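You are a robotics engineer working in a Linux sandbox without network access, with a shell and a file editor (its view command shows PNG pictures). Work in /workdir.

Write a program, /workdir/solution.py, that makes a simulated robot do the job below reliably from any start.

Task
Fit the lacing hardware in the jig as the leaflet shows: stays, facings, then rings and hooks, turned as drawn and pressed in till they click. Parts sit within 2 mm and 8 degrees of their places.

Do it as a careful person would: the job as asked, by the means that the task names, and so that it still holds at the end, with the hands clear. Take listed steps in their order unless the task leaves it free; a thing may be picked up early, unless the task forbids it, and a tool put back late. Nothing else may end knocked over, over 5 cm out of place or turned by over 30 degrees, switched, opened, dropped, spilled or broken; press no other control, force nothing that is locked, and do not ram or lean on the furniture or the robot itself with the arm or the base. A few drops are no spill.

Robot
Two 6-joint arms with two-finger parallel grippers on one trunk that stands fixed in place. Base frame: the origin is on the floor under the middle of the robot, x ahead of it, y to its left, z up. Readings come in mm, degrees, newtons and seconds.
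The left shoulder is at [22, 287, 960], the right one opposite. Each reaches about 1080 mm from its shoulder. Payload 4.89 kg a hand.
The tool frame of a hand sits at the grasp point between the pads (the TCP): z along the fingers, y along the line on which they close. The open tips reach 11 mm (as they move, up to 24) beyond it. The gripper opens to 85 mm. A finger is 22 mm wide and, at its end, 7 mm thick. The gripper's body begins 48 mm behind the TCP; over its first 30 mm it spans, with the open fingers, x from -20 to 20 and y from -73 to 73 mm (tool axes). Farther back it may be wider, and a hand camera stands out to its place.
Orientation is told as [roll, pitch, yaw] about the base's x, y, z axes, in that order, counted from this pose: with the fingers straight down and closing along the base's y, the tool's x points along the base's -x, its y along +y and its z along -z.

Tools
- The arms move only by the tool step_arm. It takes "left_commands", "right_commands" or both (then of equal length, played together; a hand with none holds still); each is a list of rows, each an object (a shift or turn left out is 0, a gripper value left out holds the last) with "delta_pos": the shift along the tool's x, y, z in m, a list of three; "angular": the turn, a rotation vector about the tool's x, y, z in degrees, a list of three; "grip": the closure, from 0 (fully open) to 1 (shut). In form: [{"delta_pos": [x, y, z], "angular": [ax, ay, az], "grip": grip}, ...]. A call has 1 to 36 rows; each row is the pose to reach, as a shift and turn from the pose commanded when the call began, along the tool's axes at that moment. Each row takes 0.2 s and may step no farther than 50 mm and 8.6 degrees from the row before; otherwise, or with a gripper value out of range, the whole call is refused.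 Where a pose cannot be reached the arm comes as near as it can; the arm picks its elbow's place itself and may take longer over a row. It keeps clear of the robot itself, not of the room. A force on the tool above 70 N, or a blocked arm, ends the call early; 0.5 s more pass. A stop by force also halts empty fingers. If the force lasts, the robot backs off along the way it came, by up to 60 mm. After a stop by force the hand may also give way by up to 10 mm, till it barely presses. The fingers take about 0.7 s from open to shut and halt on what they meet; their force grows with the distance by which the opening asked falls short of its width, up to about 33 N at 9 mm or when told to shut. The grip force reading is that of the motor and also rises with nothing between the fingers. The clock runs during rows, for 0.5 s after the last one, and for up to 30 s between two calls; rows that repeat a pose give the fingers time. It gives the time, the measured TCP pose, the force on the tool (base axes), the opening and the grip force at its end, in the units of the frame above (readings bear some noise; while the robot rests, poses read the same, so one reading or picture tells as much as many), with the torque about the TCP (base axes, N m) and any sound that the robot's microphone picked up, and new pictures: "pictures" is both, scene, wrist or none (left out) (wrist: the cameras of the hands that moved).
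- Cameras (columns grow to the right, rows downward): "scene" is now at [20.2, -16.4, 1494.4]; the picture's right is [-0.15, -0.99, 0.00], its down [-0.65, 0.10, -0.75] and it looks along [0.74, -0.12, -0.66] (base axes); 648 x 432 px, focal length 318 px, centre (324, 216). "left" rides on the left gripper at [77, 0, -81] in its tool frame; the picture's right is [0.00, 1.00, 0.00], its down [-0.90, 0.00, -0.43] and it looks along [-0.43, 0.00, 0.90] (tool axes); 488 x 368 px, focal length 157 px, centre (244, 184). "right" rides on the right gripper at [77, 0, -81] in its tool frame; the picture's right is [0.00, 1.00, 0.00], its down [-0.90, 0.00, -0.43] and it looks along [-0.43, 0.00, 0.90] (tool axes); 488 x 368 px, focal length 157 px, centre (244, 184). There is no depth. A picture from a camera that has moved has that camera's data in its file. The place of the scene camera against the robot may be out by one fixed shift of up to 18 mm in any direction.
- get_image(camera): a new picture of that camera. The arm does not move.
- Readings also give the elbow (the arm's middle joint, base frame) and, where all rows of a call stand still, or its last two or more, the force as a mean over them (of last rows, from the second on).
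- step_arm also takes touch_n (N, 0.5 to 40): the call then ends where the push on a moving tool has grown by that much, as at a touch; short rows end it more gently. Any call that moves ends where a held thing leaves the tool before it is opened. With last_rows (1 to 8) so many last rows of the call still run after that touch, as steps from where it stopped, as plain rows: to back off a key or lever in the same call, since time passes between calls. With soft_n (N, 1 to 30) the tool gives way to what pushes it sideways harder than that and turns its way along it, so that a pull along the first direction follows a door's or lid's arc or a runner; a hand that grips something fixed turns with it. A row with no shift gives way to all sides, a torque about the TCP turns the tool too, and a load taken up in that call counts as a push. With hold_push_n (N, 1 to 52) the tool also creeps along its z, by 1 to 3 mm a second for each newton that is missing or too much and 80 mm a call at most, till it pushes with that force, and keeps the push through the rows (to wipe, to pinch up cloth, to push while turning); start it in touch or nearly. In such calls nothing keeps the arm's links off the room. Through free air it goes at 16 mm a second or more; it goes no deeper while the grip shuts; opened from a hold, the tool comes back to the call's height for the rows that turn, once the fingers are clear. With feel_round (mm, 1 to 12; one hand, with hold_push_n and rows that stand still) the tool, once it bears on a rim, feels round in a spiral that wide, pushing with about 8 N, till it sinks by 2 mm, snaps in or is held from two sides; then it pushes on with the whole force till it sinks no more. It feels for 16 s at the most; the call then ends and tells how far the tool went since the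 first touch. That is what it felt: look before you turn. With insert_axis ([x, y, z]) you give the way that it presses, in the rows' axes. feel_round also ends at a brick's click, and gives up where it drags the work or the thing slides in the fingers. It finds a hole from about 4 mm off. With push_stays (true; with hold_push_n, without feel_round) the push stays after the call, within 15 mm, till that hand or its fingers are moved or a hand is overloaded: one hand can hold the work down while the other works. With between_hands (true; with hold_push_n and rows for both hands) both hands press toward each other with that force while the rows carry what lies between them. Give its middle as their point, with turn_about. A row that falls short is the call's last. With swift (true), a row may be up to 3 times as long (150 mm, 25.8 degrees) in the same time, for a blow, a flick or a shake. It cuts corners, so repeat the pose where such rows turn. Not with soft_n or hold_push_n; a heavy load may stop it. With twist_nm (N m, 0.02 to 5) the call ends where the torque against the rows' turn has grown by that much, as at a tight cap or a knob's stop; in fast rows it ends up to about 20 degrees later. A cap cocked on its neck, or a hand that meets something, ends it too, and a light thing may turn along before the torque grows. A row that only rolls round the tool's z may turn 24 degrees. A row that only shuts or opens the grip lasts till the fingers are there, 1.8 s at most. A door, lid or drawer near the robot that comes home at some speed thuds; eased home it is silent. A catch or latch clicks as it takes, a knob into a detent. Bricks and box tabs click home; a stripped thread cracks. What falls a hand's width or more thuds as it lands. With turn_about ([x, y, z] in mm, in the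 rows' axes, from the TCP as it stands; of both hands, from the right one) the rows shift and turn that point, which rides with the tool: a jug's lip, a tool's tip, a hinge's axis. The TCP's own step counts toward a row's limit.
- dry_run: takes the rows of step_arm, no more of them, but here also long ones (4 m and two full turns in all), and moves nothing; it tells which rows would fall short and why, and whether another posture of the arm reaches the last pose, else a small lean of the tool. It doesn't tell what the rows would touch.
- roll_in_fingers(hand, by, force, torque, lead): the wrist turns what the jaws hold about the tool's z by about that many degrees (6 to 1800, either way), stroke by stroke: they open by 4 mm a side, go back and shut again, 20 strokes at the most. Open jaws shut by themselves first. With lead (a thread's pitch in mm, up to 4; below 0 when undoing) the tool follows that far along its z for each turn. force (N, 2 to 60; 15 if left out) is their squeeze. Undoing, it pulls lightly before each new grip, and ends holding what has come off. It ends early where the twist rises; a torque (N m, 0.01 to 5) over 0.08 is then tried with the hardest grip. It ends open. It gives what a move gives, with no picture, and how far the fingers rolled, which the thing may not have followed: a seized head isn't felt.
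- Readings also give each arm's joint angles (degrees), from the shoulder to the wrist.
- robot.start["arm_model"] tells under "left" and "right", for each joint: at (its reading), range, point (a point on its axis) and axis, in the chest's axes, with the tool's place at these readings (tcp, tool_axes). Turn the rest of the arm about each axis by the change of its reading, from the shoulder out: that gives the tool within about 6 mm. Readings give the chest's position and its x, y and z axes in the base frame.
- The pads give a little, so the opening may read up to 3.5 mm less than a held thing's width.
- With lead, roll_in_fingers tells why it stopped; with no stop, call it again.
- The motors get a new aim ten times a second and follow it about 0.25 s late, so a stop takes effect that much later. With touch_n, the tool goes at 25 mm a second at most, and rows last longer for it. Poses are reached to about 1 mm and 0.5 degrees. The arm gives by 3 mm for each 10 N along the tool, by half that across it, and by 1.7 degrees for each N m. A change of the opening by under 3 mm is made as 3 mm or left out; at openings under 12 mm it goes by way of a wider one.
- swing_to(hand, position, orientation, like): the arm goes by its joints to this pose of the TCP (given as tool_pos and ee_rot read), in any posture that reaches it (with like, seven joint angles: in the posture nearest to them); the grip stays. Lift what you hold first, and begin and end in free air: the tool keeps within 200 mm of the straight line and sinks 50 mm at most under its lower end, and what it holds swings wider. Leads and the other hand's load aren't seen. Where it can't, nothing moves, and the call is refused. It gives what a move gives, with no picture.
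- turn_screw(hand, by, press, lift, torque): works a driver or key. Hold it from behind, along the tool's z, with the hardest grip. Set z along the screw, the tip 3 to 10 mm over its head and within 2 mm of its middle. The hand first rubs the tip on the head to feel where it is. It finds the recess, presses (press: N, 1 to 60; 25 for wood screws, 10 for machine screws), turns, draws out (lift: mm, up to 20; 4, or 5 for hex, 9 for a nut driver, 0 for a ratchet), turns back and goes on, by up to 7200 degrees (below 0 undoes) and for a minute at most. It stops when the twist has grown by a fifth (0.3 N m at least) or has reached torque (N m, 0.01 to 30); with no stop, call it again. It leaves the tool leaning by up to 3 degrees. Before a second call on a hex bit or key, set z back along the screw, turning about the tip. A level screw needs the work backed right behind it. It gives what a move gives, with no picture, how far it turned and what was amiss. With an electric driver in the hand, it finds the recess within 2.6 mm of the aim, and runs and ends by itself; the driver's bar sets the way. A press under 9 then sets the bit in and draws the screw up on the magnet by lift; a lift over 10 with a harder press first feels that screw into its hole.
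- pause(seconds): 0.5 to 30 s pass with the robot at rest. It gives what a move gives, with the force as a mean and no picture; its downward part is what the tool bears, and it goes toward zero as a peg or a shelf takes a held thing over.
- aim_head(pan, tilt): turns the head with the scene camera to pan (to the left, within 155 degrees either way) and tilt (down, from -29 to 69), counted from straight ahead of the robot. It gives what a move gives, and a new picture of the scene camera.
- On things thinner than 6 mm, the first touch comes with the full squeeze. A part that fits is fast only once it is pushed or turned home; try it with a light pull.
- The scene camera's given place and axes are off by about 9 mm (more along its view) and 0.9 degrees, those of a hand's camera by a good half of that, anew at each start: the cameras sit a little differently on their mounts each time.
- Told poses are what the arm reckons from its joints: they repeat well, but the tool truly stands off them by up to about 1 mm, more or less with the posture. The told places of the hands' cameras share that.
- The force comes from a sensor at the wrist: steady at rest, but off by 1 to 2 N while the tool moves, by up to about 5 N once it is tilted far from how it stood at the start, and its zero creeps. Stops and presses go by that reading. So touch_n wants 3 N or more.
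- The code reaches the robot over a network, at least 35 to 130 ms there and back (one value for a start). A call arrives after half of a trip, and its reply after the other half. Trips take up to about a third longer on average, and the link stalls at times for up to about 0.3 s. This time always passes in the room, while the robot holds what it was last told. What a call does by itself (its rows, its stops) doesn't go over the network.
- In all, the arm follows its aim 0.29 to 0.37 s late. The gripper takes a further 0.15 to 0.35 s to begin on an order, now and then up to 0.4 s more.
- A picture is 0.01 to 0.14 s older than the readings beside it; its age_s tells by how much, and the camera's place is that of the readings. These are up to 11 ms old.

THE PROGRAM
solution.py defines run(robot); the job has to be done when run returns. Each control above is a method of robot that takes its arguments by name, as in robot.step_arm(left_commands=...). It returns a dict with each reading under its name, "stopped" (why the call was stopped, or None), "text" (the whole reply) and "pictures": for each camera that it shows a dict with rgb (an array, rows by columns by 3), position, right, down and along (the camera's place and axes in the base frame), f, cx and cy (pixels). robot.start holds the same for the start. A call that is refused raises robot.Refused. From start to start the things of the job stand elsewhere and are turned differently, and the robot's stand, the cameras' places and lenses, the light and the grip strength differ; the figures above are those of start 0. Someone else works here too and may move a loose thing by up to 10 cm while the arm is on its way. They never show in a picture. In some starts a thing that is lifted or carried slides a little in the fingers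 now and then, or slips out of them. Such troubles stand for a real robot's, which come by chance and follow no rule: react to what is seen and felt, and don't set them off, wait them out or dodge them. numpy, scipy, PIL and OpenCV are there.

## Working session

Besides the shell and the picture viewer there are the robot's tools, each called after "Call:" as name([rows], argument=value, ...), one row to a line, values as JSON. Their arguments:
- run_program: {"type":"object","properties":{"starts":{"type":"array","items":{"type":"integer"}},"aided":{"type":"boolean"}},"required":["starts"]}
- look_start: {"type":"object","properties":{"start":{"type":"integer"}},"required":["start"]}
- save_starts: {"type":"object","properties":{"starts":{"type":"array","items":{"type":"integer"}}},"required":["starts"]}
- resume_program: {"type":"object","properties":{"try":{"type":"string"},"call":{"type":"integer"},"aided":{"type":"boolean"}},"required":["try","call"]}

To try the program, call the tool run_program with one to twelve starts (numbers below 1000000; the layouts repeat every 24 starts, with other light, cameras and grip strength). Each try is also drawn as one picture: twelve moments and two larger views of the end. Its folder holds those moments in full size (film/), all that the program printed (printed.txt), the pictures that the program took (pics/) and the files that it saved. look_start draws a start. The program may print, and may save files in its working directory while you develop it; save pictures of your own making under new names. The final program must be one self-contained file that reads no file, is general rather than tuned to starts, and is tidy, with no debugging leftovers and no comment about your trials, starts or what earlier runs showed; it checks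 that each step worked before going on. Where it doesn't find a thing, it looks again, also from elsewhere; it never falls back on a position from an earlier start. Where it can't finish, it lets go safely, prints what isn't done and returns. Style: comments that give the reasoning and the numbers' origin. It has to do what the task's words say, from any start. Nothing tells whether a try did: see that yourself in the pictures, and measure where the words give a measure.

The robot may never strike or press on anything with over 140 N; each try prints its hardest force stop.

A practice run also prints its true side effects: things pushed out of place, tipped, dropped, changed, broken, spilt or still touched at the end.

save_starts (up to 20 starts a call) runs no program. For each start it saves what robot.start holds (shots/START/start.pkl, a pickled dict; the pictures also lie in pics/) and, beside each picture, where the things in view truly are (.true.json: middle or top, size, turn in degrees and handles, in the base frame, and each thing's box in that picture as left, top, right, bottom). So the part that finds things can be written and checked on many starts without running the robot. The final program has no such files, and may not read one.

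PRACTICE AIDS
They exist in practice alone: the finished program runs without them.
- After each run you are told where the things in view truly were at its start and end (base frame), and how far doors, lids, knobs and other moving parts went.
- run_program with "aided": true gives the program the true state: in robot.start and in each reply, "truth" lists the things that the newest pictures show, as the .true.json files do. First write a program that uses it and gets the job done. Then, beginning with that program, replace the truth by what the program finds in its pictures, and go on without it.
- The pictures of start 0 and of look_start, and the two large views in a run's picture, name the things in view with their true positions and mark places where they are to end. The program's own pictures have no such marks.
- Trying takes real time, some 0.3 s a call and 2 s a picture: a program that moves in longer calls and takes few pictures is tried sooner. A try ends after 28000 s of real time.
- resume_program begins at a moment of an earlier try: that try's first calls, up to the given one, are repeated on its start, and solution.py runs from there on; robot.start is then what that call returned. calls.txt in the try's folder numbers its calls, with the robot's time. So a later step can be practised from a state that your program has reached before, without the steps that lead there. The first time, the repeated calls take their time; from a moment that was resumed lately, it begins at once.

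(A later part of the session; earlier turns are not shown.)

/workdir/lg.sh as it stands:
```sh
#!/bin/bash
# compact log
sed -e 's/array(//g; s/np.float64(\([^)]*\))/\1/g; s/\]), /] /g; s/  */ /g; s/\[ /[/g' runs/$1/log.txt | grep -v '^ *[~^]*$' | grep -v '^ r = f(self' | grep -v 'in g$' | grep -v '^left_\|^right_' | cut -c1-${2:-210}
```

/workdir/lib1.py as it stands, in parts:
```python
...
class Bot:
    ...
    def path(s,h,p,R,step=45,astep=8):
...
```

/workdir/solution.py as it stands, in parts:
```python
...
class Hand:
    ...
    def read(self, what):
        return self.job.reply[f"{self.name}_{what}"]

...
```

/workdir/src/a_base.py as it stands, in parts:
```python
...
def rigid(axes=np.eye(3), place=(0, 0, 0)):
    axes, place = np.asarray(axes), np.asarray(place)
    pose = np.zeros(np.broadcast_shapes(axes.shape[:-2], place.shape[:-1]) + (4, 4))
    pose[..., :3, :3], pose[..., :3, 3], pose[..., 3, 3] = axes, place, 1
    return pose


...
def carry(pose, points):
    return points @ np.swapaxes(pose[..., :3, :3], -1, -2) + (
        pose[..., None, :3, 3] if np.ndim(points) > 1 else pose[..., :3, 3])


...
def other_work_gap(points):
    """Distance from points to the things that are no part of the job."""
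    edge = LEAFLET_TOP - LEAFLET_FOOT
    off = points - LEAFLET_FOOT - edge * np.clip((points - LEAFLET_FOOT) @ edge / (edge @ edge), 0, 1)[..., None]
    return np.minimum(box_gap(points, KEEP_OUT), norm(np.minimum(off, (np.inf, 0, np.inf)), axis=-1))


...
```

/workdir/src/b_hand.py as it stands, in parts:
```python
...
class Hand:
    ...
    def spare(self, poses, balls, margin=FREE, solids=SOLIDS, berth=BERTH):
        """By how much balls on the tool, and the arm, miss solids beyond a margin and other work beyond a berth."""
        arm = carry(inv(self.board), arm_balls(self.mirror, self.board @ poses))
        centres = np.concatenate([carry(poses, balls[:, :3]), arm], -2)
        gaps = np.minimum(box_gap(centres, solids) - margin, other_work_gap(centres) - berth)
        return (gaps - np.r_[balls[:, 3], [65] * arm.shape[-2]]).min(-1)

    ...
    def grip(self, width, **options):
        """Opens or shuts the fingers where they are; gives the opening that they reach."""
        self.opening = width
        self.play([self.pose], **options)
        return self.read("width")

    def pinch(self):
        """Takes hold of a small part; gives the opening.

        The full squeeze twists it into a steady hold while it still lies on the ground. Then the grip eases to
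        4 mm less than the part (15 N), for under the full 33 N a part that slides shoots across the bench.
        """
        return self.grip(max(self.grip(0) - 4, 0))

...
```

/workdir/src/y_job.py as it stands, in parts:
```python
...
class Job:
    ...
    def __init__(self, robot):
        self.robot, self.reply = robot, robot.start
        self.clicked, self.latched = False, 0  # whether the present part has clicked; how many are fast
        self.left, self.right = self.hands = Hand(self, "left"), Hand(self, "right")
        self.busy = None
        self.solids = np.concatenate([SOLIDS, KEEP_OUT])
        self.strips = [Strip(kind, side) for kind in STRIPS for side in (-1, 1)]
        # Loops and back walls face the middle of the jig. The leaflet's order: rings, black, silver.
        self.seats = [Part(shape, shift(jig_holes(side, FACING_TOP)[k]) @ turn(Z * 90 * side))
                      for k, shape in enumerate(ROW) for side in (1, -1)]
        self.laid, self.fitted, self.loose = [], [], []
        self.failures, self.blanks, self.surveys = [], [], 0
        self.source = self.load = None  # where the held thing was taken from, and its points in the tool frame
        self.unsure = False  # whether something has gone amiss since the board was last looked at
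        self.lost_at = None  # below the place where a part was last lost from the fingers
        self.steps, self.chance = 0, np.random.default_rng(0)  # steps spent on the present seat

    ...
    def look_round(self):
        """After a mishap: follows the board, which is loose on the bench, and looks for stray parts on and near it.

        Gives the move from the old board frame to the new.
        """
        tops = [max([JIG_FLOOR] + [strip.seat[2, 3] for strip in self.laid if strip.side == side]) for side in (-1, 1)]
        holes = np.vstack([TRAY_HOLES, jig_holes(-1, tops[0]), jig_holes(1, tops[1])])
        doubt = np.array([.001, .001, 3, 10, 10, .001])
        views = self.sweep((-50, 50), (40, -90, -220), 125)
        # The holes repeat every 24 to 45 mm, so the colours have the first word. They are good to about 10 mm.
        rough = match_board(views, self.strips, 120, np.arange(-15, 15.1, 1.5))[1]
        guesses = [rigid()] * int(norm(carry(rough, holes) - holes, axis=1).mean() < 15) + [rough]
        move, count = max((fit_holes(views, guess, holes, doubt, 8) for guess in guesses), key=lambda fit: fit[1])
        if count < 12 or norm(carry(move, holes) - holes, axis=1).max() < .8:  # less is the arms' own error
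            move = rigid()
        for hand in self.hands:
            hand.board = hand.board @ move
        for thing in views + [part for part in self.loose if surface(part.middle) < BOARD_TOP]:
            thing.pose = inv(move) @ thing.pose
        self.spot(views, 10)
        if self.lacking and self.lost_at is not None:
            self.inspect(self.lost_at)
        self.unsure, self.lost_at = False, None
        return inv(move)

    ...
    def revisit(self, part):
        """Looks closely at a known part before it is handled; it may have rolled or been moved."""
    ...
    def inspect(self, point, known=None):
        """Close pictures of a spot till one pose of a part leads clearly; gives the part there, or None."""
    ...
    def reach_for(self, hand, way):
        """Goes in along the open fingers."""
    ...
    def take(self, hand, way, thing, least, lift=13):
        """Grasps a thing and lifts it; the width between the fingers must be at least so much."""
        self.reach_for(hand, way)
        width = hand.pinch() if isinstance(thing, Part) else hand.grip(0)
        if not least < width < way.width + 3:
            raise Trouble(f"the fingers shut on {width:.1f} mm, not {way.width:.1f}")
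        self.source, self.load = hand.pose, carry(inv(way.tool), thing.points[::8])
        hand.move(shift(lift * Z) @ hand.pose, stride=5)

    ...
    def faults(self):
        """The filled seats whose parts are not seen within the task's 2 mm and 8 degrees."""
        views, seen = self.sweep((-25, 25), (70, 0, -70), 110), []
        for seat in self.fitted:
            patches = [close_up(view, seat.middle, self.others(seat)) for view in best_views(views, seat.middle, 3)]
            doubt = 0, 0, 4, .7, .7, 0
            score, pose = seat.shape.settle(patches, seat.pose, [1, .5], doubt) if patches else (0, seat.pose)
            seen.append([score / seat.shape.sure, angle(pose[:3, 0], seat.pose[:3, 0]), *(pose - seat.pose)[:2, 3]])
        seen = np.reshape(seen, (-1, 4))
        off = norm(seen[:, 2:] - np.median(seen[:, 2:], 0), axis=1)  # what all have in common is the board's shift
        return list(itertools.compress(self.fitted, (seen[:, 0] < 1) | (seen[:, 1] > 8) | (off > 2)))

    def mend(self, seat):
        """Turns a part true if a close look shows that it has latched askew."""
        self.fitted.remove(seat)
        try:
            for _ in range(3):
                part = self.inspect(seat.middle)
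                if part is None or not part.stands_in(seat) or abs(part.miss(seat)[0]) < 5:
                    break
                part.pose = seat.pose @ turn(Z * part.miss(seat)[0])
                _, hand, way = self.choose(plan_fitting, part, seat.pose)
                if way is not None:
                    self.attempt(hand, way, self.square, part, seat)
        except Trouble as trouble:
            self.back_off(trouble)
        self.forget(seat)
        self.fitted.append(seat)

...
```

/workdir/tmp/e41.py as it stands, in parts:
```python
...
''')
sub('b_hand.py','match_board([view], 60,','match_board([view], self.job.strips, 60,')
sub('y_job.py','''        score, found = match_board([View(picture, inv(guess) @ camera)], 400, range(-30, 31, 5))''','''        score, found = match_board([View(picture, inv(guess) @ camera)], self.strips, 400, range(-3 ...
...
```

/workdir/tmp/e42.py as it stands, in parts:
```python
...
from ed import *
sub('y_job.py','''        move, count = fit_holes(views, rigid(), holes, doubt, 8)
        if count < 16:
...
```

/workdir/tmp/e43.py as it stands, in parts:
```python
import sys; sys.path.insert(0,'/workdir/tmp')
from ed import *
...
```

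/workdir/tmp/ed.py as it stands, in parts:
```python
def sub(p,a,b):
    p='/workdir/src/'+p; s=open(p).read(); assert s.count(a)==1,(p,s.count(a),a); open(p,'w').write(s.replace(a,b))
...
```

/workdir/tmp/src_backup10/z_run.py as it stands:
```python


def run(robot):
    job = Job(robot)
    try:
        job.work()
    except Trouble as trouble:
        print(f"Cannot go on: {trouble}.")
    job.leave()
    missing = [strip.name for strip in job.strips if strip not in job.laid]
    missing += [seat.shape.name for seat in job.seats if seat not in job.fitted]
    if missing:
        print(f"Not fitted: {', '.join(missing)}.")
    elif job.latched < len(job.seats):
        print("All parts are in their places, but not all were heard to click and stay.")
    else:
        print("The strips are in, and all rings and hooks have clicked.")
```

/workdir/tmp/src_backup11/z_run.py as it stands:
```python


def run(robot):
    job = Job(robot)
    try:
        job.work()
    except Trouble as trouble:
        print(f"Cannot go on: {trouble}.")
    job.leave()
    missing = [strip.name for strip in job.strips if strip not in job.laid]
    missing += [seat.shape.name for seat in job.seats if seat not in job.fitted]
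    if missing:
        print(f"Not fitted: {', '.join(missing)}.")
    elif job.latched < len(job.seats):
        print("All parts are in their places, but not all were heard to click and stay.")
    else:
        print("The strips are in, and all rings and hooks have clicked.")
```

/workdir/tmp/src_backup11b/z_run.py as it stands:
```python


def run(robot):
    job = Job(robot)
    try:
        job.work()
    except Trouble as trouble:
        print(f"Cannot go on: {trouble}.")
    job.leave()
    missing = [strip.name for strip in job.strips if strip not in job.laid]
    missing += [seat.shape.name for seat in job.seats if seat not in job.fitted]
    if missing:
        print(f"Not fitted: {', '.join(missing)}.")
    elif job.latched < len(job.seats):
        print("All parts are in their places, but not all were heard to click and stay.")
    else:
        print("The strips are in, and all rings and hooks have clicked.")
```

```bash
cd /workdir && for s in 36 37 41; do echo == $s; ./lg.sh 039_start$s 170 | grep -av 'MISS\|SURVEY\|held\|took' | awk '/SEAT 0/{skip=1} /FAULTS/{skip=0} !skip' | grep -av 'DO carry\|let go'; done
```

```text
== 36
left [0. -0. -0.1 732.1 29.7 760. ] [0.5 0.3 -0.5 1.1 0.2 -1.7]
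right [-0. -0. 0.1 731.8 30. 759.8] [0. -0.5 0.2 6.1 0.9 1.5]
[179 v38 c41] inspect [-96. -240. 14.] -> rin [-91. -238.8 18.1] yaw -79 t2 (2, 1.89) [('bra', [-90.1, -238.9, 18.1] -78.0, 0)]
[189 v40 c43] inspect [-108. -286. 6.] -> bla [-103.9 -289.4 8.1] yaw 180 t111 (2, 1.36) [('bla', [-104.2, -289.9, 8.1] -178.0, 111)]
[206 v42 c46] strip near stay [0. 0. -0.] [7.9 242.2 -8. 7.9 242.2 -8. ] [(-90.0, 0)]
[248 v46 c61] strip near stay [-0.1 -0.6 0. ] [0.3 -0.1 0.4 0.3 -0.1 0.7] [(-90.0, 0)]
[267 v52 c67] ROUND [0. 0. 0. 0. 0. 0.] 16 bla [-103.9 -289.4 8.1] yaw 180 t111
ODD 69 ['the left forearm leant on something, up to 5 N']
[279 v54 c69] strip far stay [0. 0. -0.] [-8.2 206.3 -8. -8.3 206.3 -8. ] [(90.0, 0)]
[320 v58 c84] strip far stay [0.2 -0.4 0.2] [0.1 0.1 4.2 0.8 0.2 3.7] [(90.0, 0)]
[340 v64 c90] ROUND [-0. -0. 0.1 -0.4 36.1 -0. ] 16 bla [-104. -289.4 8.1] yaw 180 t111
[391 v68 c106] strip far stay [0.2 -0.8 0.1] [-0.1 -0.1 0.7 0.1 -0.1 0.2] [(90.0, 0)]
[410 v74 c112] ROUND [0. 0. 0. 0. 0. 0.] 16 bla [-104. -289.4 8.1] yaw 180 t111
[421 v76 c114] strip near facing [0. 0. 0.1] [-42.1 242.2 -10. -41.6 242.2 -10. ] [(-90.0, 0)]
[463 v80 c129] strip near facing [-0.1 1.1 0. ] [0. -0.3 -0.1 0.2 -0.3 0.3] [(-90.0, 0)]
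[483 v86 c135] ROUND [0. 0. 0. 0. 0. 0.] 16 bla [-104. -289.4 8.1] yaw 180 t111
[492 v88 c137] strip far facing [0. 0. 0.] [40.4 242.2 -10. 40.4 242.2 -10. ] [(90.0, 0)]
[544 v92 c153] strip far facing [-0.1 -1.4 0.2] [-0.3 -0.1 -0. 0.3 -0. 0.3] [(90.0, 0)]
[563 v98 c159] ROUND [0. 0. 0. 0. 0. 0.] 16 bla [-104. -289.4 8.1] yaw 180 t111
[821 v114 c237] FAULTS 3 [[31., 84.] [31.2, -12. ] [32.5, -36. ])]
[821 v114 c237] MEND rin [24.9 84. 28.2] yaw 90 t0
[832 v116 c239] inspect [24.9 84. 28.2] -> rin [25.2 82.5 29.2] yaw 104 t2 (2, 1.9) [('bra', [24.8, 82. , 29.2] 104.0, 0)]
[832 v116 c239] DO fit right pick 0 width 11.8 kind 0 cost 27.8 opening 19.8 lean 0
[850 v116 c248] press (22,) [37.5 84.3 53.8] F [-1.0, -2.1, 21.8] w 12.2 {'heard': 'snap'}
[854 v116 c251] squared 3
[867 v119 c254] inspect [24.9 84. 28.2] -> None (3, 0) [('bra', [23.8, 83. , 29.2] 88.0, 0)]
[867 v119 c254] MEND bla [31.1 -12. 30.4] yaw 90 t0
[878 v121 c256] inspect [31.1 -12. 30.4] -> bla [30.8 -12.8 31. ] yaw 79 t0 (2, 1.34) []
[878 v121 c256] DO fit right pick 0 width 16.8 kind 0 cost 22.8 opening 24.8 lean 0
[900 v121 c265] press (22,) [31.2 -12.3 53.5] F [-5.5, -4.0, 22.4] w 17.3 
[905 v121 c268] squared 3
[919 v124 c271] inspect [31.1 -12. 30.4] -> None (3, 0) []
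[919 v124 c271] MEND sil [32.4 -36. 29.4] yaw 90 t0
[930 v126 c273] inspect [32.4 -36. 29.4] -> sil [31.8 -36.4 30.6] yaw 101 t5 (2, 1.29) [('sil', [31.8, -37. , 30.2] 102.0, 0)]
[930 v126 c273] DO fit right pick 0 width 16.8 kind 0 cost 22.6 opening 24.8 lean 0
[951 v126 c282] press (22,) [33. -35.7 53.5] F [-5.3, -2.7, 22.6] w 17.3 
[956 v126 c285] squared 3
[968 v129 c288] inspect [32.4 -36. 29.4] -> None (3, 0) [('sil', [32.8, -36. , 30.2] 91.0, 0)]
[987 v135 c294] FAULTS 3 []
END fitted 3 laid 4 sim 992 real 1425 cpu 172 mem 274
== 37
left [0. -0. -0. 782.1 80.1 759.7] [-1. 0.3 0.2 -4.8 2.4 3.7]
right [0. -0.1 0.4 780.9 79.9 760.1] [0.1 -0.1 -0.7 2.1 -1.7 -8.5]
[178 v38 c42] strip near stay [0. 0. -0.] [7.8 242.1 -8. 7.7 242.1 -8. ] [(-90.0, 0)]
[220 v42 c57] strip near stay [0.1 -0.4 0.1] [0.1 0.3 0.9 0.5 0.2 0.7] [(-90.0, 0)]
[237 v48 c63] ROUND [0. 0. 0. 0. 0. 0.] 16 sil [-110.4 -206.9 10.1] yaw 51 t177
[247 v50 c65] strip far stay [0. 0. -0.] [-8.4 241.9 -8. -8.5 241.9 -8. ] [(90.0, 0)]
[288 v54 c80] strip far stay [0.2 -0.2 -0.1] [0.3 -0.3 0.8 0.1 -0.3 0.2] [(90.0, 0)]
[305 v60 c86] ROUND [0. 0. 0. 0. 0. 0.] 16 sil [-110.4 -206.9 10.1] yaw 51 t177
[315 v62 c88] strip near facing [0. 0. -0.] [-41. 278.1 -10. -41.1 278.1 -10. ] [(-90.0, 0)]
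[359 v66 c103] strip near facing [-0.9 0.1 0.1] [-0.1 -0.4 -0.9 0.1 -0.4 1.6] [(-90.0, 1)]
[376 v72 c109] ROUND [-0. -0. 0. -0.3 -35.9 0. ] 16 sil [-110.6 -206.9 10.1] yaw 51 t177
[415 v76 c124] strip near facing [0.2 0.2 0.2] [-0.3 0.1 0.7 0.2 0. 0.2] [(-90.0, 0)]
[432 v82 c130] ROUND [0. 0. 0. 0. 0. 0.] 16 sil [-110.6 -206.9 10.1] yaw 51 t177
[442 v84 c132] strip far facing [0. 0. -0.] [40.4 242.2 -10. 40.4 242.2 -10. ] [(90.0, 0)]
[483 v88 c147] strip far facing [0.2 -2.3 -0. ] [0.2 0.1 0.3 0.2 0.1 0.2] [(90.0, 0)]
[499 v94 c153] ROUND [0. 0. 0. 0. 0. 0.] 16 sil [-110.6 -206.9 10.1] yaw 51 t177
[706 v109 c218] FAULTS 3 [[-31., 84.] [-31.2, -12. ] [-35.2, -60. ])]
[706 v109 c218] MEND rin [-24.9 84. 28.2] yaw -90 t0
[722 v111 c221] inspect [-24.9 84. 28.2] -> rin [-24.9 85.8 29.2] yaw -79 t1 (2, 1.33) [('bra', [-24.4, 86. , 29.3] -78.0, 0)]
[722 v111 c221] DO fit left pick 0 width 11.8 kind 0 cost 27.8 opening 19.8 lean 0
[741 v111 c230] press (22,) [-37.2 84. 53.3] F [-6.9, 2.0, 21.4] w 12.1 
[746 v111 c233] squared 3
[759 v114 c236] inspect [-24.9 84. 28.2] -> None (3, 0) [('bra', [-24.4, 84. , 29.3] -89.0, 0)]
[759 v114 c236] MEND bla [-31.1 -12. 30.4] yaw -90 t0
[772 v116 c238] inspect [-31.1 -12. 30.4] -> bla [-30.5 -12.1 30.6] yaw -101 t1 (2, 1.26) [('bla', [-30.3, -12. , 31.3] -101.0, 0)]
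[772 v116 c238] DO fit left pick 0 width 16.8 kind 0 cost 22 opening 24.8 lean 0
[794 v116 c247] press (22,) [-30.6 -11.9 53.5] F [-5.9, 2.3, 21.7] w 16.7 {'heard': 'snap'}
[798 v116 c250] squared 3
[816 v119 c254] inspect [-31.1 -12. 30.4] -> None (3, 0) [('bla', [-30.3, -12. , 31.3] -90.0, 0)]
[816 v119 c254] MEND sil [-35.1 -60. 29.4] yaw -90 t0
[826 v121 c256] inspect [-35.1 -60. 29.4] -> sil [-34.6 -60.3 29.7] yaw -75 t1 (2, 1.18) [('sil', [-35.3, -60.1, 30.3] -77.0, 0)]
[826 v121 c256] DO fit left pick 0 width 16.8 kind 0 cost 22 opening 24.8 lean 0
[846 v121 c265] press (22,) [-35. -60.2 53.3] F [-7.1, 2.9, 22.4] w 17.3 
[850 v121 c268] squared 3
[865 v124 c271] inspect [-35.1 -60. 29.4] -> None (3, 0) [('sil', [-35.3, -60.1, 30.3] -91.0, 0)]
[884 v130 c277] FAULTS 3 []
END fitted 3 laid 4 sim 890 real 1296 cpu 161 mem 274
== 41
left [-0. 0. 0. 781.9 79.9 759.9] [-0. -0.3 -0.3 3.2 -1.1 9.3]
right [0. -0. 0.1 781.6 79.9 759.4] [-0.1 -0.1 0. 3.2 -1.2 6.8]
[180 v38 c42] strip near stay [0. 0. 0.] [7.9 242.3 -8. 7.9 242.3 -8. ] [(-90.0, 0)]
[224 v42 c57] strip near stay [0. 0.1 0. ] [0.1 -0.3 0.8 0.2 -0.3 0.7] [(-90.0, 0)]
[241 v48 c63] ROUND [0. 0. 0. 0. 0. 0.] 16 sil [106.7 65.6 10.1] yaw 41 t178
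[251 v50 c65] strip far stay [0. 0. -0.] [-7.9 242.2 -8. -7.9 242.2 -8. ] [(90.0, 0)]
[292 v54 c80] strip far stay [0.3 -1. -0. ] [0.3 -0.3 1. 0.3 -0.3 0.3] [(90.0, 0)]
[310 v60 c86] ROUND [0. 0. 0. 0. 0. 0.] 16 sil [106.7 65.6 10.1] yaw 41 t178
[319 v62 c88] strip near facing [0. 0. 0.1] [-41.1 241.9 -10. -40.9 241.9 -10. ] [(-90.0, 0)]
[363 v66 c103] strip near facing [0. -0.2 -0.2] [0.4 -0.3 0.5 -0. -0.3 0.4] [(-90.0, 0)]
[380 v72 c109] ROUND [0. 0. 0. 0. 0. 0.] 16 sil [106.7 65.6 10.1] yaw 41 t178
[390 v74 c111] strip far facing [0. 0. -0.] [65.1 218. -10. 65.1 217.9 -10. ] [(90.0, 0)]
trying again: something slipped out of the left hand
[414 v76 c119] strip far facing [0. 0. 8.4] [29.9 213.2 -10. 54.3 216.2 -10. ] [(98.0, 0)]
[432 v82 c125] ROUND [-0. 0. 0. -24. 24. -0.] 16 sil [106.7 65.7 10.1] yaw 41 t178
[474 v86 c140] strip far facing [0.1 -1.2 0.2] [-0.4 -0. 0.2 0.3 0. -0. ] [(90.0, 0)]
[491 v92 c146] ROUND [0. 0. 0. 0. 0. 0.] 16 sil [106.7 65.7 10.1] yaw 41 t178
[758 v115 c230] FAULTS 3 [[31., 60.] [-32.5, -36. ] [39.2, -84. ])]
[758 v115 c230] MEND rin [24.9 60. 28.2] yaw 90 t0
[774 v117 c233] inspect [24.9 60. 28.2] -> rin [25.7 58.8 28.9] yaw 103 t2 (2, 1.45) [('bra', [25.1, 59.1, 29.2] 103.0, 0)]
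[774 v117 c233] DO fit left pick 0 width 11.8 kind 0 cost 27.8 opening 19.8 lean 0
[792 v117 c242] press (22,) [36.9 60.1 53.4] F [-5.4, 2.4, 20.8] w 12.2 
[797 v117 c245] squared 3
[809 v120 c248] inspect [24.9 60. 28.2] -> None (3, 0) [('bra', [25.1, 60.1, 29.2] 91.0, 0)]
[809 v120 c248] MEND sil [-32.4 -36. 29.4] yaw -90 t0
[821 v122 c250] inspect [-32.4 -36. 29.4] -> sil [-32. -35.5 30.1] yaw -99 t8 (2, 1.31) [('sil', [-32. , -35.9, 30.1] -102.0, 0)]
[821 v122 c250] DO fit left pick 0 width 16.8 kind 0 cost 22 opening 24.8 lean 0
[842 v122 c259] press (22,) [-31.9 -36.4 53.4] F [-5.3, 2.2, 21.3] w 17.3 {'heard': 'snap'}
[846 v122 c262] squared 3
[861 v125 c265] inspect [-32.4 -36. 29.4] -> None (3, 0) [('sil', [-32. , -35.9, 30.1] -92.0, 0)]
[861 v125 c265] MEND sil [39.1 -84. 29.4] yaw 90 t0
[871 v127 c267] inspect [39.1 -84. 29.4] -> sil [38.8 -84.3 30.2] yaw 100 t4 (2, 1.17) [('sil', [39. , -83.9, 30.1] 102.0, 0)]
[871 v127 c267] DO fit left pick 0 width 16.8 kind 0 cost 22 opening 24.8 lean 0
[894 v127 c277] squared 3
[908 v130 c280] inspect [39.1 -84. 29.4] -> None (3, 0) [('sil', [39. , -83.9, 30.1] 102.0, 0)]
[927 v136 c286] FAULTS 3 [[39.2, -84. ])]
In doubt: the silver hook at [39. -84.] clicked, but does not look right.
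END fitted 3 laid 4 sim 932 real 1190 cpu 173 mem 283
```

```bash
cd /workdir && cat > tmp/e44.py <<'E'
import sys; sys.path.insert(0,'/workdir/tmp')
from ed import *
sub('y_job.py','''                part = self.inspect(seat.middle)
                if part is None or not part.stands_in''','''                part = self.revisit(seat)
                if part is None or not part.stands_in''')
sub('y_job.py','''        self.reach_for(hand, way)
        hand.pinch()
''','''        self.reach_for(hand, way)
        hand.grip(0)
''')
sub('y_job.py','''        """The filled seats whose parts are not seen within the task's 2 mm and 8 degrees."""''','''        """The filled seats whose parts are not seen within the task's 2 mm and 8 degrees, less 2 for our own error."""''')
sub('y_job.py','(seen[:, 1] > 8)','(seen[:, 1] > 6)')
sub('y_job.py','''        self.unsure = False  # whether something''','''        self.slid = rigid()  # the board's move on the bench since it was first found
        self.unsure = False  # whether something''')
sub('y_job.py','''            hand.board = hand.board @ move
''','''            hand.board = hand.board @ move
        self.slid = self.slid @ move
''')
sub('b_hand.py','''other_work_gap(centres) - berth)''','''other_work_gap(carry(self.job.slid, centres)) - berth)''')
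E
python3 tmp/e44.py; awk 'length>120{print FILENAME": "FNR}' src/[a-y]_*.py src/z_run.py
cat runs/03[48]_start*/log.txt runs/035_start*/printed.txt | grep -a 'trying again\|no close\|no picture\|ODD\|doubt' | sed 's/[0-9.]\+/N/g; s/left\|right/H/g' | sort | uniq -c | sort -rn; for d in runs/038_start*; do echo $d $(grep -ac 'trying again' $d/log.txt) $(grep -ac SURVEY $d/log.txt) $(grep -ac 'DO push' $d/log.txt) $(grep -a END $d/log.txt); done
```

```text
     33 trying again: something slipped out of the H hand
      6 trying again: the fingers shut on N mm, not N
      5 trying again: the silver hook has moved in the fingers
      4 no close picture: the H camera cannot get near
      3 trying again: the pin did not find its hole
      2 In doubt: the silver hook at [ N -N] clicked, but does not look HN
      1 trying again: the ring does not stand in the fingers as it should
      1 trying again: the fingers met something on their way in
      1 trying again: the black hook has moved in the fingers
      1 In doubt: the ring at [N N] clicked, but does not look HN
runs/038_start20 7 1 0 END fitted 16 laid 4 sim 2970 real 4397 cpu 482 mem 282
runs/038_start36 2 1 1 END fitted 16 laid 4 sim 2332 real 3731 cpu 338 mem 285
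runs/038_start37 6 2 11 END fitted 16 laid 4 sim 4213 real 6206 cpu 731 mem 298
runs/038_start39 3 1 1 END fitted 16 laid 4 sim 2880 real 4218 cpu 388 mem 298
runs/038_start41 1 1 0 END fitted 16 laid 4 sim 2179 real 3520 cpu 257 mem 281
runs/038_start42 0 1 0 END fitted 16 laid 4 sim 1923 real 3313 cpu 220 mem 281
runs/038_start44 2 2 0 END fitted 16 laid 4 sim 2442 real 3779 cpu 303 mem 283
runs/038_start45 2 1 0 END fitted 16 laid 4 sim 2684 real 4010 cpu 406 mem 284
runs/038_start62 5 1 0 END fitted 16 laid 4 sim 2582 real 3916 cpu 379 mem 282
runs/038_start64 3 1 0 END fitted 16 laid 4 sim 2702 real 4140 cpu 354 mem 274
```

```bash
cd /workdir && ./lg.sh 038_start37 165 | awk '/FAULTS 13/{p=1} p' | grep -av 'MISS\|let go\|took\|  press' | head -90
```

```text
[3208 v324 c972] FAULTS 13 [[31., 84.] [31., 60.] [31., 36.])]
[3208 v324 c972] SEAT 15 ring
[3232 v327 c976] inspect [24.9 84. 28.2] -> None (3, 0) []
[3256 v333 c982] ROUND [0. 0. 0. 0. 0. 0.] 16 rin [-4.7 -193.3 27.6] yaw -106 t179
[3271 v335 c985] inspect [-4.7 -193.3 27.6] -> rin [-4.9 -193.6 27.6] yaw -107 t177 (2, 1.97) [('bra', [-5.4, -193.4, 26.9] -108.0, 180)]
[3271 v335 c985] DO shift_part right pick 30 width 11.8 kind 0 cost 105.8 opening 19.8 pitch 60 lean 89.6 sink -17.7 aimed 0 hole 5
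[3302 v335 c993] hover rin [-26.7 -200.9 40.7] yaw 45 t89 [('bra', [-26.1, -201. , 39.9] 47.0, 91)]
[3320 v338 c999] inspect [-27. -201. 31.9] -> rin [-17.3 -209. 22.6] yaw 51 t33 (3, 1.35) [('bra', [-18. , -208.8, 22.9] 49.0, 34)]
[3320 v338 c999] DO shift_part right pick 30 width 11.8 kind 0 cost 26.4 opening 19.8 pitch 0 lean 2.9 sink 6.4 aimed 1 hole 5
[3341 v338 c1006] hover rin [-28.8 -195. 35.7] yaw 15 t3 [('bra', [-28.3, -194.1, 35.9] 14.0, 4)]
[3362 v340 c1012] inspect [-28.7 -194.8 20.5] -> rin [-28.7 -195.2 18.2] yaw 15 t0 HOLE (2, 1.34) [('bra', [-29.3, -195.1, 17.9] 14.0, 0)]
[3362 v340 c1012] DO fit_part left pick 0 width 11.8 kind 0 cost 27.8 opening 19.8 lean 0
[3391 v340 c1020] hover rin [24.7 84.4 44.5] yaw 90 t0 [('bra', [23.4, 84.2, 45.5] 88.0, 0)]
[3397 v340 c1023] press (22,) [36.7 84.5 54.4] F [-6.5, 1.5, 21.6] w 12.1 {'heard': 'snap'}
[3402 v340 c1026] SEAT 15 ring
[3408 v342 c1028] inspect [24.9 60. 28.2] -> rin [24.3 62.2 26.4] yaw 72 t11 (2, 1.34) [('bra', [24. , 62.2, 26.5] 71.0, 10)]
[3408 v342 c1028] DO square left pick 0 width 28.7 kind 1 cost 51 opening 36.7 lean 0
trying again: the ring does not stand in the fingers as it should
trying again: something slipped out of the left hand
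[3433 v342 c1041] SEAT 15 ring
[3448 v348 c1047] ROUND [-0. -0. -0.3 1. -0.2 0. ] 16 rin [24.9 36. 28.2] yaw 90 t0
[3458 v350 c1049] inspect [24.9 36. 28.2] -> rin [26.4 38.8 26. ] yaw 52 t12 (2, 1.77) [('bra', [25.9, 38.9, 26.5] 51.0, 11)]
[3458 v350 c1049] DO push left pick 40 cost 50.7
[3488 v352 c1056] inspect [26.4 38.8 26. ] -> rin [28.4 39.5 26.3] yaw 43 t13 (2, 1.66) [('bra', [27.9, 40. , 26.5] 42.0, 10)]
[3488 v352 c1056] DO push left pick 20 cost 45.4
[3516 v354 c1063] inspect [28.4 39.5 26.3] -> rin [28.3 39.6 26.1] yaw 42 t12 (2, 1.29) [('bra', [27.9, 40. , 26.5] 42.0, 10)]
[3516 v354 c1063] DO push left pick 20 cost 72
[3546 v356 c1070] inspect [28.3 39.6 26.1] -> rin [28.4 39.6 26. ] yaw 43 t11 (2, 1.54) [('bra', [27.9, 40. , 26.5] 43.0, 10)]
[3546 v356 c1070] DO push left pick 20 cost 98.2
[3576 v358 c1077] inspect [28.4 39.6 26. ] -> rin [28.4 39.2 26.1] yaw 44 t12 (2, 1.3) [('bra', [27.9, 40. , 26.5] 43.0, 10)]
[3576 v358 c1077] DO push left pick 20 cost 121.8
[3617 v364 c1088] ROUND [0. 0. 0. 0. 0. 0.] 16 rin [28.4 39.2 26.1] yaw 44 t12
[3627 v366 c1090] inspect [28.4 39.2 26.1] -> rin [28.1 39.2 26.5] yaw 44 t12 (2, 1.62) [('bra', [27.9, 40. , 26.5] 43.0, 10)]
[3627 v366 c1090] DO shift_part left pick 0 width 21.7 kind 3 cost 112.1 opening 29.7 pitch -10 lean 2.3 sink 8.6 aimed 1 hole 5
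[3655 v366 c1097] hover rin [-25.6 -194.5 35. ] yaw -16 t2 [('bra', [-23.5, -194.3, 35.3] -42.0, 18)]
[3668 v368 c1102] inspect [-25.4 -194.9 18.4] -> rin [-23.9 -195.1 20.7] yaw -37 t28 (2, 1.93) [('bra', [-24.5, -194.3, 21.3] -38.0, 24)]
[3668 v368 c1102] DO shift_part right pick 4 width 28.7 kind 1 cost 50.6 opening 36.7 pitch 30 lean 2.1 sink 7.7 aimed 1 hole 5
[3694 v368 c1110] hover rin [-21.5 -198.7 36.2] yaw -60 t2 [('bra', [-21.3, -198.9, 35.9] -59.0, 10)]
[3709 v370 c1115] inspect [-21.6 -198.2 19.5] -> rin [-21.3 -198.4 18.2] yaw -60 t0 HOLE (2, 1.86) [('bra', [-20.3, -197.9, 17.9] -61.0, 0)]
[3709 v370 c1115] DO fit_part right pick 8 width 11.8 kind 0 cost 50.6 opening 19.8 lean 7.5
trying again: something slipped out of the right hand
[3746 v376 c1130] ROUND [0. 0. 0.2 -1. 0.2 -0. ] 16 rin [-3.3 -135.3 18.4] yaw 18 t144
[3757 v378 c1132] inspect [-3.3 -135.3 18.4] -> rin [-3. -135.5 18.7] yaw 17 t144 (2, 1.35) [('bra', [-3.1, -136.3, 18.9] 17.0, 145)]
[3757 v378 c1132] DO push right pick 20 cost 11.2
[3790 v381 c1140] inspect [-3. -135.5 18.7] -> rin [-13.2 -136.2 18.6] yaw 27 t142 (3, 1.77) [('bra', [-13.1, -136.6, 18.9] 25.0, 143)]
[3790 v381 c1140] DO push right pick 0 cost 13.5
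[3826 v384 c1148] inspect [-13.2 -136.2 18.6] -> rin [-1.2 -134.5 18.8] yaw 17 t146 (3, 1.61) [('bra', [-1.1, -135.3, 18.9] 14.0, 146)]
[3826 v384 c1148] DO push right pick 0 cost 11.5
[3860 v390 c1159] ROUND [0. 0. 0. 0. 0. 0.] 16 rin [-1.2 -134.5 18.8] yaw 17 t146
[3876 v393 c1162] inspect [-1.2 -134.5 18.8] -> rin [12.5 -134.2 18. ] yaw 16 t145 (3, 1.54) [('bra', [12.9, -134.9, 18.9] 14.0, 146)]
[3876 v393 c1162] DO push right pick 20 cost 19.6
[3922 v396 c1171] inspect [12.5 -134.2 18. ] -> None (3, 1.63) []
[3938 v398 c1173] inspect [-4.7 -134.8 18.5] -> rin [-4.4 -134.8 18.3] yaw 18 t146 (2, 1.77) [('bra', [-4.1, -135.4, 18.9] 17.0, 147)]
[3938 v398 c1173] DO push right pick 0 cost 23.2
[3968 v400 c1180] inspect [-4.4 -134.8 18.3] -> rin [-1.6 -134.6 18.2] yaw 20 t146 (2, 1.62) [('bra', [-1.1, -135.3, 17.9] 19.0, 147)]
[3968 v400 c1180] DO push right pick 20 cost 27.9
[4004 v403 c1188] inspect [-1.6 -134.6 18.2] -> None (3, 1.66) []
[4015 v405 c1190] inspect [-18.4 -134.5 18.7] -> rin [-18.5 -134.8 18.2] yaw 7 t144 (2, 1.68) [('bra', [-18.1, -134.7, 18.9] 6.0, 144)]
[4015 v405 c1190] DO shift_part right pick 15 width 17.6 kind 3 cost 243.4 opening 25.6 pitch 60 lean 69.5 sink -5.4 aimed 0 hole 6
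[4041 v405 c1197] hover rin [-26.9 -237.1 42.4] yaw -148 t69 [('bra', [-25.5, -237.9, 42.9] -149.0, 69)]
[4063 v411 c1206] ROUND [0. 0. 0. 0. 0. 0.] 16 rin [-27. -237. 33.7] yaw -147 t70
[4080 v414 c1209] inspect [-27. -237. 33.7] -> None (3, 1.45) []
[4094 v416 c1211] inspect [-30.7 -249.4 24.1] -> rin [-30.4 -249.4 24.2] yaw 175 t61 (2, 2.03) [('bra', [-30.3, -250. , 23.9] 174.0, 60)]
[4094 v416 c1211] DO shift_part left pick 8 width 28.7 kind 1 cost 70.8 opening 36.7 pitch 50 lean 3.2 sink 5 aimed 1 hole 5
[4122 v416 c1219] hover rin [-22.2 -204.4 35.7] yaw -120 t3 [('bra', [-21.5, -204.1, 36.3] -122.0, 3)]
[4144 v418 c1225] inspect [-21.9 -204.4 22.2] -> rin [-22.3 -204.6 18.2] yaw -121 t0 HOLE (2, 1.86) [('bra', [-21.4, -204.8, 17.9] -123.0, 0)]
[4144 v418 c1225] DO fit_part right pick 0 width 28.7 kind 1 cost 56 opening 36.7 lean 0
[4177 v418 c1233] hover rin [24.5 36.2 43.8] yaw 90 t0 [('bra', [24.6, 36.4, 44.9] 87.0, 0)]
[4184 v418 c1236] press (22,) [24.9 36.6 53.2] F [-5.3, -3.1, 20.5] w 28.8 {'heard': 'snap'}
[4204 v424 c1245] FAULTS 16 [[39.2, -84. ] [31., 60.])]
In doubt: the silver hook at [39. -84.] clicked, but does not look right.
In doubt: the ring at [31. 60.] clicked, but does not look right.
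END fitted 16 laid 4 sim 4213 real 6206 cpu 731 mem 298
```

```bash
cd /workdir && cp -r src tmp/src_backup12 && cat src/[a-y]_*.py src/z_run.py > solution.py && python3 -m pyflakes solution.py 2>/dev/null; python3 -c "import ast;ast.parse(open('solution.py').read())"; wc -l solution.py; awk 'length>120' solution.py | wc -l; cat src/c_parts.py
```

```text
2037 solution.py
0


# ------------------------------------------------------------------ rings and hooks
# Part frame: origin where the pin leaves the plate, z up when fitted, y toward the loop
# or the hook's back wall. The shapes were fitted to close pictures of the parts.

PIN = 9


def lump(half_width, y0, y1, z0, z1, radii, x=0):
    """Surface points and normals of a box with edges rounded by radii along x, y, z."""
    low, high, radii = np.array([x - half_width, y0, z0]), np.array([x + half_width, y1, z1]), np.array(radii)
    points = np.stack(np.meshgrid(*(np.linspace(a, b, int((b - a) / .25) + 2) for a, b in zip(low, high))), -1)
    points = points[((points == low) | (points == high)).any(-1)]
    core = np.clip(points, low + radii, high - radii)
    out = unit((points - core) / radii)
    return np.hstack([core + radii * out, unit(out / radii)])


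def plate(half_width, nose, back):
    return [lump(half_width, nose, back, 0, 2.4, (4, 4, .2)), lump(half_width, nose + 4, back, 0, 2.4, (.4, .4, .4)),
            lump(1.6, -1.6, 1.6, -PIN, 0, (1.6, 1.6, 4)), lump(1.6, -1.6, 1.6, -5, .5, (1.6, 1.6, .2))]


def hook(half_width, tongue, top):
    return plate(half_width, -8.1, 8.4) + [
        lump(tongue, 6, 8.4, 1, top, (.6, .6, .6)),  # back wall
        lump(tongue, -5, 8.4, top - 2.4, top, (.6, .6, .6)),  # tongue
        lump(2.9, -6.3, -.5, 1.2, 3.6, (2.9, 2.9, 1.2))]  # dome


def ring():
    bow = [(x, y, y) for x, y, _ in heading(np.linspace(0, 180, 36)) * 7.5 + 11.65 * Y]
    return plate(5.7, -8, 8.2) + [
        lump(5.5, 3.3, 9.6, 1, 7.4, (2, 2, 2)),  # barrel
        lump(4.7, -7.1, 2.3, 0, 4.7, (4.7, 4.7, 2.35))] + [  # dome, then the loop's wire
        lump(1, a - 1, b + 1, 3.1, 5.1, (1, 1, 1), x) for x, a, b in bow + [(-7.5, 7.3, 11.65), (7.5, 7.3, 11.65)]]


def strokes(image, spread, floor):
    """An image's edges as complex numbers of twice their angle, so that light on dark
    counts like dark on light. Their strength is taken against that of the edges nearby."""
    slope = cv2.Sobel(image, -1, 1, 0, scale=1 / 8) + 1j * cv2.Sobel(image, -1, 0, 1, scale=1 / 8)
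    twice = (slope ** 2).sum(2)
    strength = np.sqrt(abs(twice))
    return twice / (strength + 1e-6) / (cv2.GaussianBlur(strength, (0, 0), spread) + floor)


def pairs(field):
    return np.stack([field.real, field.imag], -1).astype(np.float32)


def yellow(rgb):
    return (rgb[..., 1] - rgb[..., 2]) / (rgb[..., 1] + 5)


def facing(along):
    """Frames whose z runs along the given directions."""
    right = unit(np.cross(along, (.01, .02, 1)))
    return np.stack([right, np.cross(unit(along), right), unit(along)], -1)


class Patch:
    """A piece of a view, redrawn on the x-y plane of a frame, and its edges."""

    CELL, HALF = .5, 80  # mm a pixel, and pixels from the middle to the border

    def __init__(self, view, frame, neighbours=(), half=(HALF, HALF), cell=CELL):
        self.camera, self.cell, half = rigid(frame[:3, :3], view.eye), cell, np.array(half, int)
        origin = carry(inv(self.camera), frame[:3, 3])
        self.distance, self.centre = origin[2], half - origin[:2] / cell
        points = carry(frame, plane(*(np.arange(-n, n + 1) * cell for n in half), 0).swapaxes(0, 1))
        self.rgb = cv2.remap(view.rgb.astype(np.float32), view.pixels(points).astype(np.float32), None,
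                             cv2.INTER_CUBIC, borderMode=cv2.BORDER_REPLICATE).clip(0, 255)
        light = np.log(cv2.GaussianBlur(self.rgb, (0, 0), .6) + 12)
        grey = light.mean(2, keepdims=True)
        # Colour weighs three times: shadows have none, so it tells a part from its shadow.
        edges = strokes(np.dstack([grey, 1.5 * (light - grey)]), 3, .03)
        taken = np.zeros(edges.shape, np.uint8)  # edges that a known neighbour accounts for
        for other in neighbours:
            u, v = np.rint(self.pixels(carry(other.pose, other.shape.points))).clip(0, 2 * half).astype(int).T
            taken[v, u] = 1
        self.edges = pairs(edges * view.shows(points, 1, anywhere=True) * (1 - cv2.dilate(taken, None)))

    def pixels(self, points):
        local = (points - self.camera[:3, 3]) @ self.camera[:3, :3]
        return self.centre + local[..., :2] / local[..., 2:] * self.distance / self.cell


def close_up(view, point, neighbours=()):
    """What a camera aimed straight at a point would see round it."""
    return Patch(view, rigid(facing(point - view.eye), point), neighbours)


class Shape:
    """A kind of part: its surface, and its outlines from all sides."""

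    SIDES, SPINS = 300, 30  # both about 12 degrees apart

    def __init__(self, name, lumps, sure, grips):
        self.name, self.sure, self.grips, cloud = name, sure, grips, np.vstack(lumps)
        cloud = cloud[np.unique(np.rint(cloud[:, :3] / .25), axis=0, return_index=True)[1]]
        self.points, self.normals = cloud[:, :3].astype(np.float32), cloud[:, 3:].astype(np.float32)
        self.low, self.high = self.points.min(0), self.points.max(0)
        self.sparse = self.points[np.unique(np.rint(self.points / 1.3), axis=0, return_index=True)[1]]
        self.middle = (self.low + self.high) / 2
        self.half = int(norm(self.points - self.middle, axis=1).max()) + 2
        k = np.arange(self.SIDES) + .5  # a Fibonacci spiral spreads the sides evenly
        up = 1 - 2 * k / self.SIDES
        self.sides = facing(heading(137.508 * k) * np.sqrt(1 - up ** 2)[:, None] + up[:, None] * Z)
        self.outlines = None

    def draw(self, seen, distance):
        """Edges and depths of the part at a pose in a camera's frame, and where that drawing is centred."""
        # Each point fills its whole cell, which would fatten the part by 0.2 mm all round.
        points, normals = carry(seen, self.points - .2 * self.normals), self.normals @ seen[:3, :3].T
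        order = np.flatnonzero(dot(points, normals) < .2 * distance)
        order = order[np.argsort(-points[order, 2])]
        points, middle, half = points[order], carry(seen, self.middle), 2 * self.half + 4
        corner = np.rint(middle[:2] / middle[2] * distance / Patch.CELL) - half
        u, v = (np.rint(points[:, :2] / points[:, 2:] * distance / Patch.CELL) - corner).clip(0, 2 * half).astype(int).T
        image = np.zeros((2 * half + 1, 2 * half + 1, 4), np.float32)
        image[v, u] = np.c_[normals[order], points[:, 2]]
        solid = image[..., 3:] > 0
        depth = np.where(solid, image[..., 3:], middle[2] + 25).astype(np.float32)
        soft = cv2.GaussianBlur(np.dstack([.5 * image[..., :3], solid, depth / 25]).astype(np.float32), (0, 0), .8)
        return strokes(soft, 3, .12), cv2.erode(depth, np.ones((5, 5))), corner, solid[..., 0]

    def edges(self, pose, patch, count=300):
        """Points of the part that make edges in a patch, and the strokes that they should meet there."""
        seen = inv(patch.camera) @ pose
        field, depth, corner, _ = self.draw(seen, patch.distance)
        v, u = np.nonzero(abs(field) > .55)
        v, u = v[::len(v) // count + 1], u[::len(u) // count + 1]
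        rays = np.c_[(np.c_[u, v] + corner) * Patch.CELL / patch.distance, np.ones(len(u))]
        weight = np.sqrt((abs(field) > .55).sum()) / len(u)
        return carry(inv(seen), rays * depth[v, u][:, None]), pairs(field[v, u]) * weight

    def colour(self, pose, patches):
        """How yellow the part is at a pose, and how bright against what is round it in the view that glints least."""
        inside = carry(pose, self.sparse[self.sparse[:, 2] > 0] * .8)
        seen = [lookup(patch.rgb, patch.pixels(inside)) for patch in patches]
        return (np.mean([np.median(yellow(rgb)) for rgb in seen]),
                min(np.percentile(rgb.mean(1), 75) / np.percentile(patch.rgb.mean(2), 75)
                    for rgb, patch in zip(seen, patches)))

    def coarse(self, field):
        return cv2.GaussianBlur(field, (0, 0), 1.4)[::2, ::2]

    def guesses(self, patches, point, reach, count):
        """Poses within reach (mm) of a point whose outlines best meet the edges in all patches."""
        if self.outlines is None:
            drawn = [self.draw(shift(Z * 80) @ rigid(side.T) @ shift(-self.middle), 80)[0] for side in self.sides]
            self.outlines = unit(np.array([self.coarse(pairs(field))[2:-2, 2:-2].ravel() for field in drawn]))
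        spins = np.arange(self.SPINS) * 360 / self.SPINS
        turns = (turn(spins[:, None] * Z)[:, None, :3, :3] @ self.sides.swapaxes(1, 2)).reshape(-1, 3, 3)
        steps = np.arange(-reach, reach + .1, 1.25)
        places = point + grid(steps, steps, steps)
        places = places[norm(places - point, axis=1) <= reach]
        tables, size, half = [], 2 * self.half + 1, self.half + reach
        for patch in patches:
            # Spin the picture instead of the outlines; one product then tries all sides at all shifts.
            table = np.empty((self.SPINS, self.SIDES, (2 * reach + 1) ** 2), np.float32)
            for k, spin in enumerate(spins):
                warp = cv2.getRotationMatrix2D((Patch.HALF,) * 2, spin, 1)
                warp[:, 2] += 2 * half - Patch.HALF
                field = self.coarse(cv2.warpAffine(patch.edges, warp, (4 * half + 1,) * 2))
                field = pairs((field @ (1, 1j)) * np.exp(-2j * np.radians(spin)))
                windows = np.lib.stride_tricks.sliding_window_view(field, (size, size, 2))
                table[k] = self.outlines @ windows.reshape(-1, size * size * 2).T
            seen = patch.camera[:3, :3].T @ turns
            side = cKDTree(self.sides[:, :, 2]).query(seen[:, 2])[1]
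            rest = seen @ self.sides[side]
            spin = np.rint(np.arctan2(rest[:, 1, 0], rest[:, 0, 0]) / 2 / np.pi * self.SPINS).astype(int) % self.SPINS
            spot = (patch.pixels(places) - Patch.HALF) @ (1, 1j) * Patch.CELL * np.exp(-1j * np.radians(spins))[:, None]
            u, v = np.moveaxis(np.rint(pairs(spot)).clip(-reach, reach).astype(int) + reach, -1, 0)
            tables.append((table[spin, side], spin, v * (2 * reach + 1) + u))
        hopeful = np.argsort(-sum(table.max(1) for table, _, _ in tables))[:1200]
        scores = sum(np.take_along_axis(table[hopeful], spot[spin[hopeful]], 1) for table, spin, spot in tables)
        poses = (rigid(turns[hopeful], places[scores.argmax(1)]) @ shift(-self.middle))[np.argsort(-scores.max(1))]
        kept = []
        while len(poses) and len(kept) < count:
            kept.append(poses[0])
            poses = poses[norm(turn_of(inv(poses[0]) @ poses), axis=1) > 24]
        return kept

    def settle(self, patches, pose, shares, doubt=(4, 4, 4, .7, .7, .7)):
        """Moves a pose to where its edges meet the pictures' best; gives the score and the pose."""
        for share in shares:
            edges = [self.edges(pose, patch) for patch in patches]
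            pose = climb(lambda poses: agreement(patches, edges, poses), pose, self.middle, share * np.array(doubt))
        return agreement(patches, [self.edges(pose, patch) for patch in patches], pose[None])[0], pose


def agreement(patches, edges, poses):
    return np.mean([(lookup(patch.edges, patch.pixels(carry(poses, points))) * wanted).sum((1, 2))
                    for patch, (points, wanted) in zip(patches, edges)], 0)


def climb(score, pose, middle, doubt, rounds=6, tries=60):
    """Seeks the best pose nearby: tries some at random, and draws the next ones like the best fifth."""
    chance, mean = np.random.default_rng(0), np.zeros(6)
    for _ in range(rounds):
        steps = chance.normal(size=(tries // 2, 6)) * doubt
        steps = mean + np.vstack([steps, -steps])
        best = steps[np.argsort(-score(pose @ shift(middle) @ twist(steps) @ shift(-middle)))[:tries // 5]]
        doubt = .3 * doubt + .7 * np.sqrt(((best - mean) ** 2).mean(0))
        mean = best.mean(0)
    return pose @ shift(middle) @ twist(mean) @ shift(-middle)


# With each shape: the score that lies between those of real parts and of other busy spots, and its sure
# grips: the axis, the points that the pads touch and a cost. Flat faces hold best; on its round loop a
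# ring can flip over. The first two grips are near enough to the pin to press it in.
RING = Shape("ring", ring(), 19, [(X, [(-5.9, -.7, 1.6), (5.9, .3, 1.6)], 0),
                                  (Y, [(0, -8.3, 1.6), (0, 20.4, 4.1)], 20),
                                  (X, [(-8.7, 9.8, 4.1), (8.7, 9.8, 4.1)], 20)])
BLACK = Shape("black hook", hook(6.8, 4.7, 11.7), 17,
              [(Y, [(0, -8.3, 1.6), (0, 8.5, 1.6)], 0), (X, [(-7, 0, 1.6), (7, 4, 1.6)], 4)])
SILVER = Shape("silver hook", hook(5.7, 3.3, 9.8), 13,
               [(Y, [(0, -8.3, 1.6), (0, 8.5, 1.6)], 0), (X, [(-6, 0, 1.6), (6, 4, 1.6)], 4)])
# The leaflet: from TOE on, four rings, the black locking hook and three silver speed hooks.
ROW = [RING] * 4 + [BLACK] + [SILVER] * 3
```

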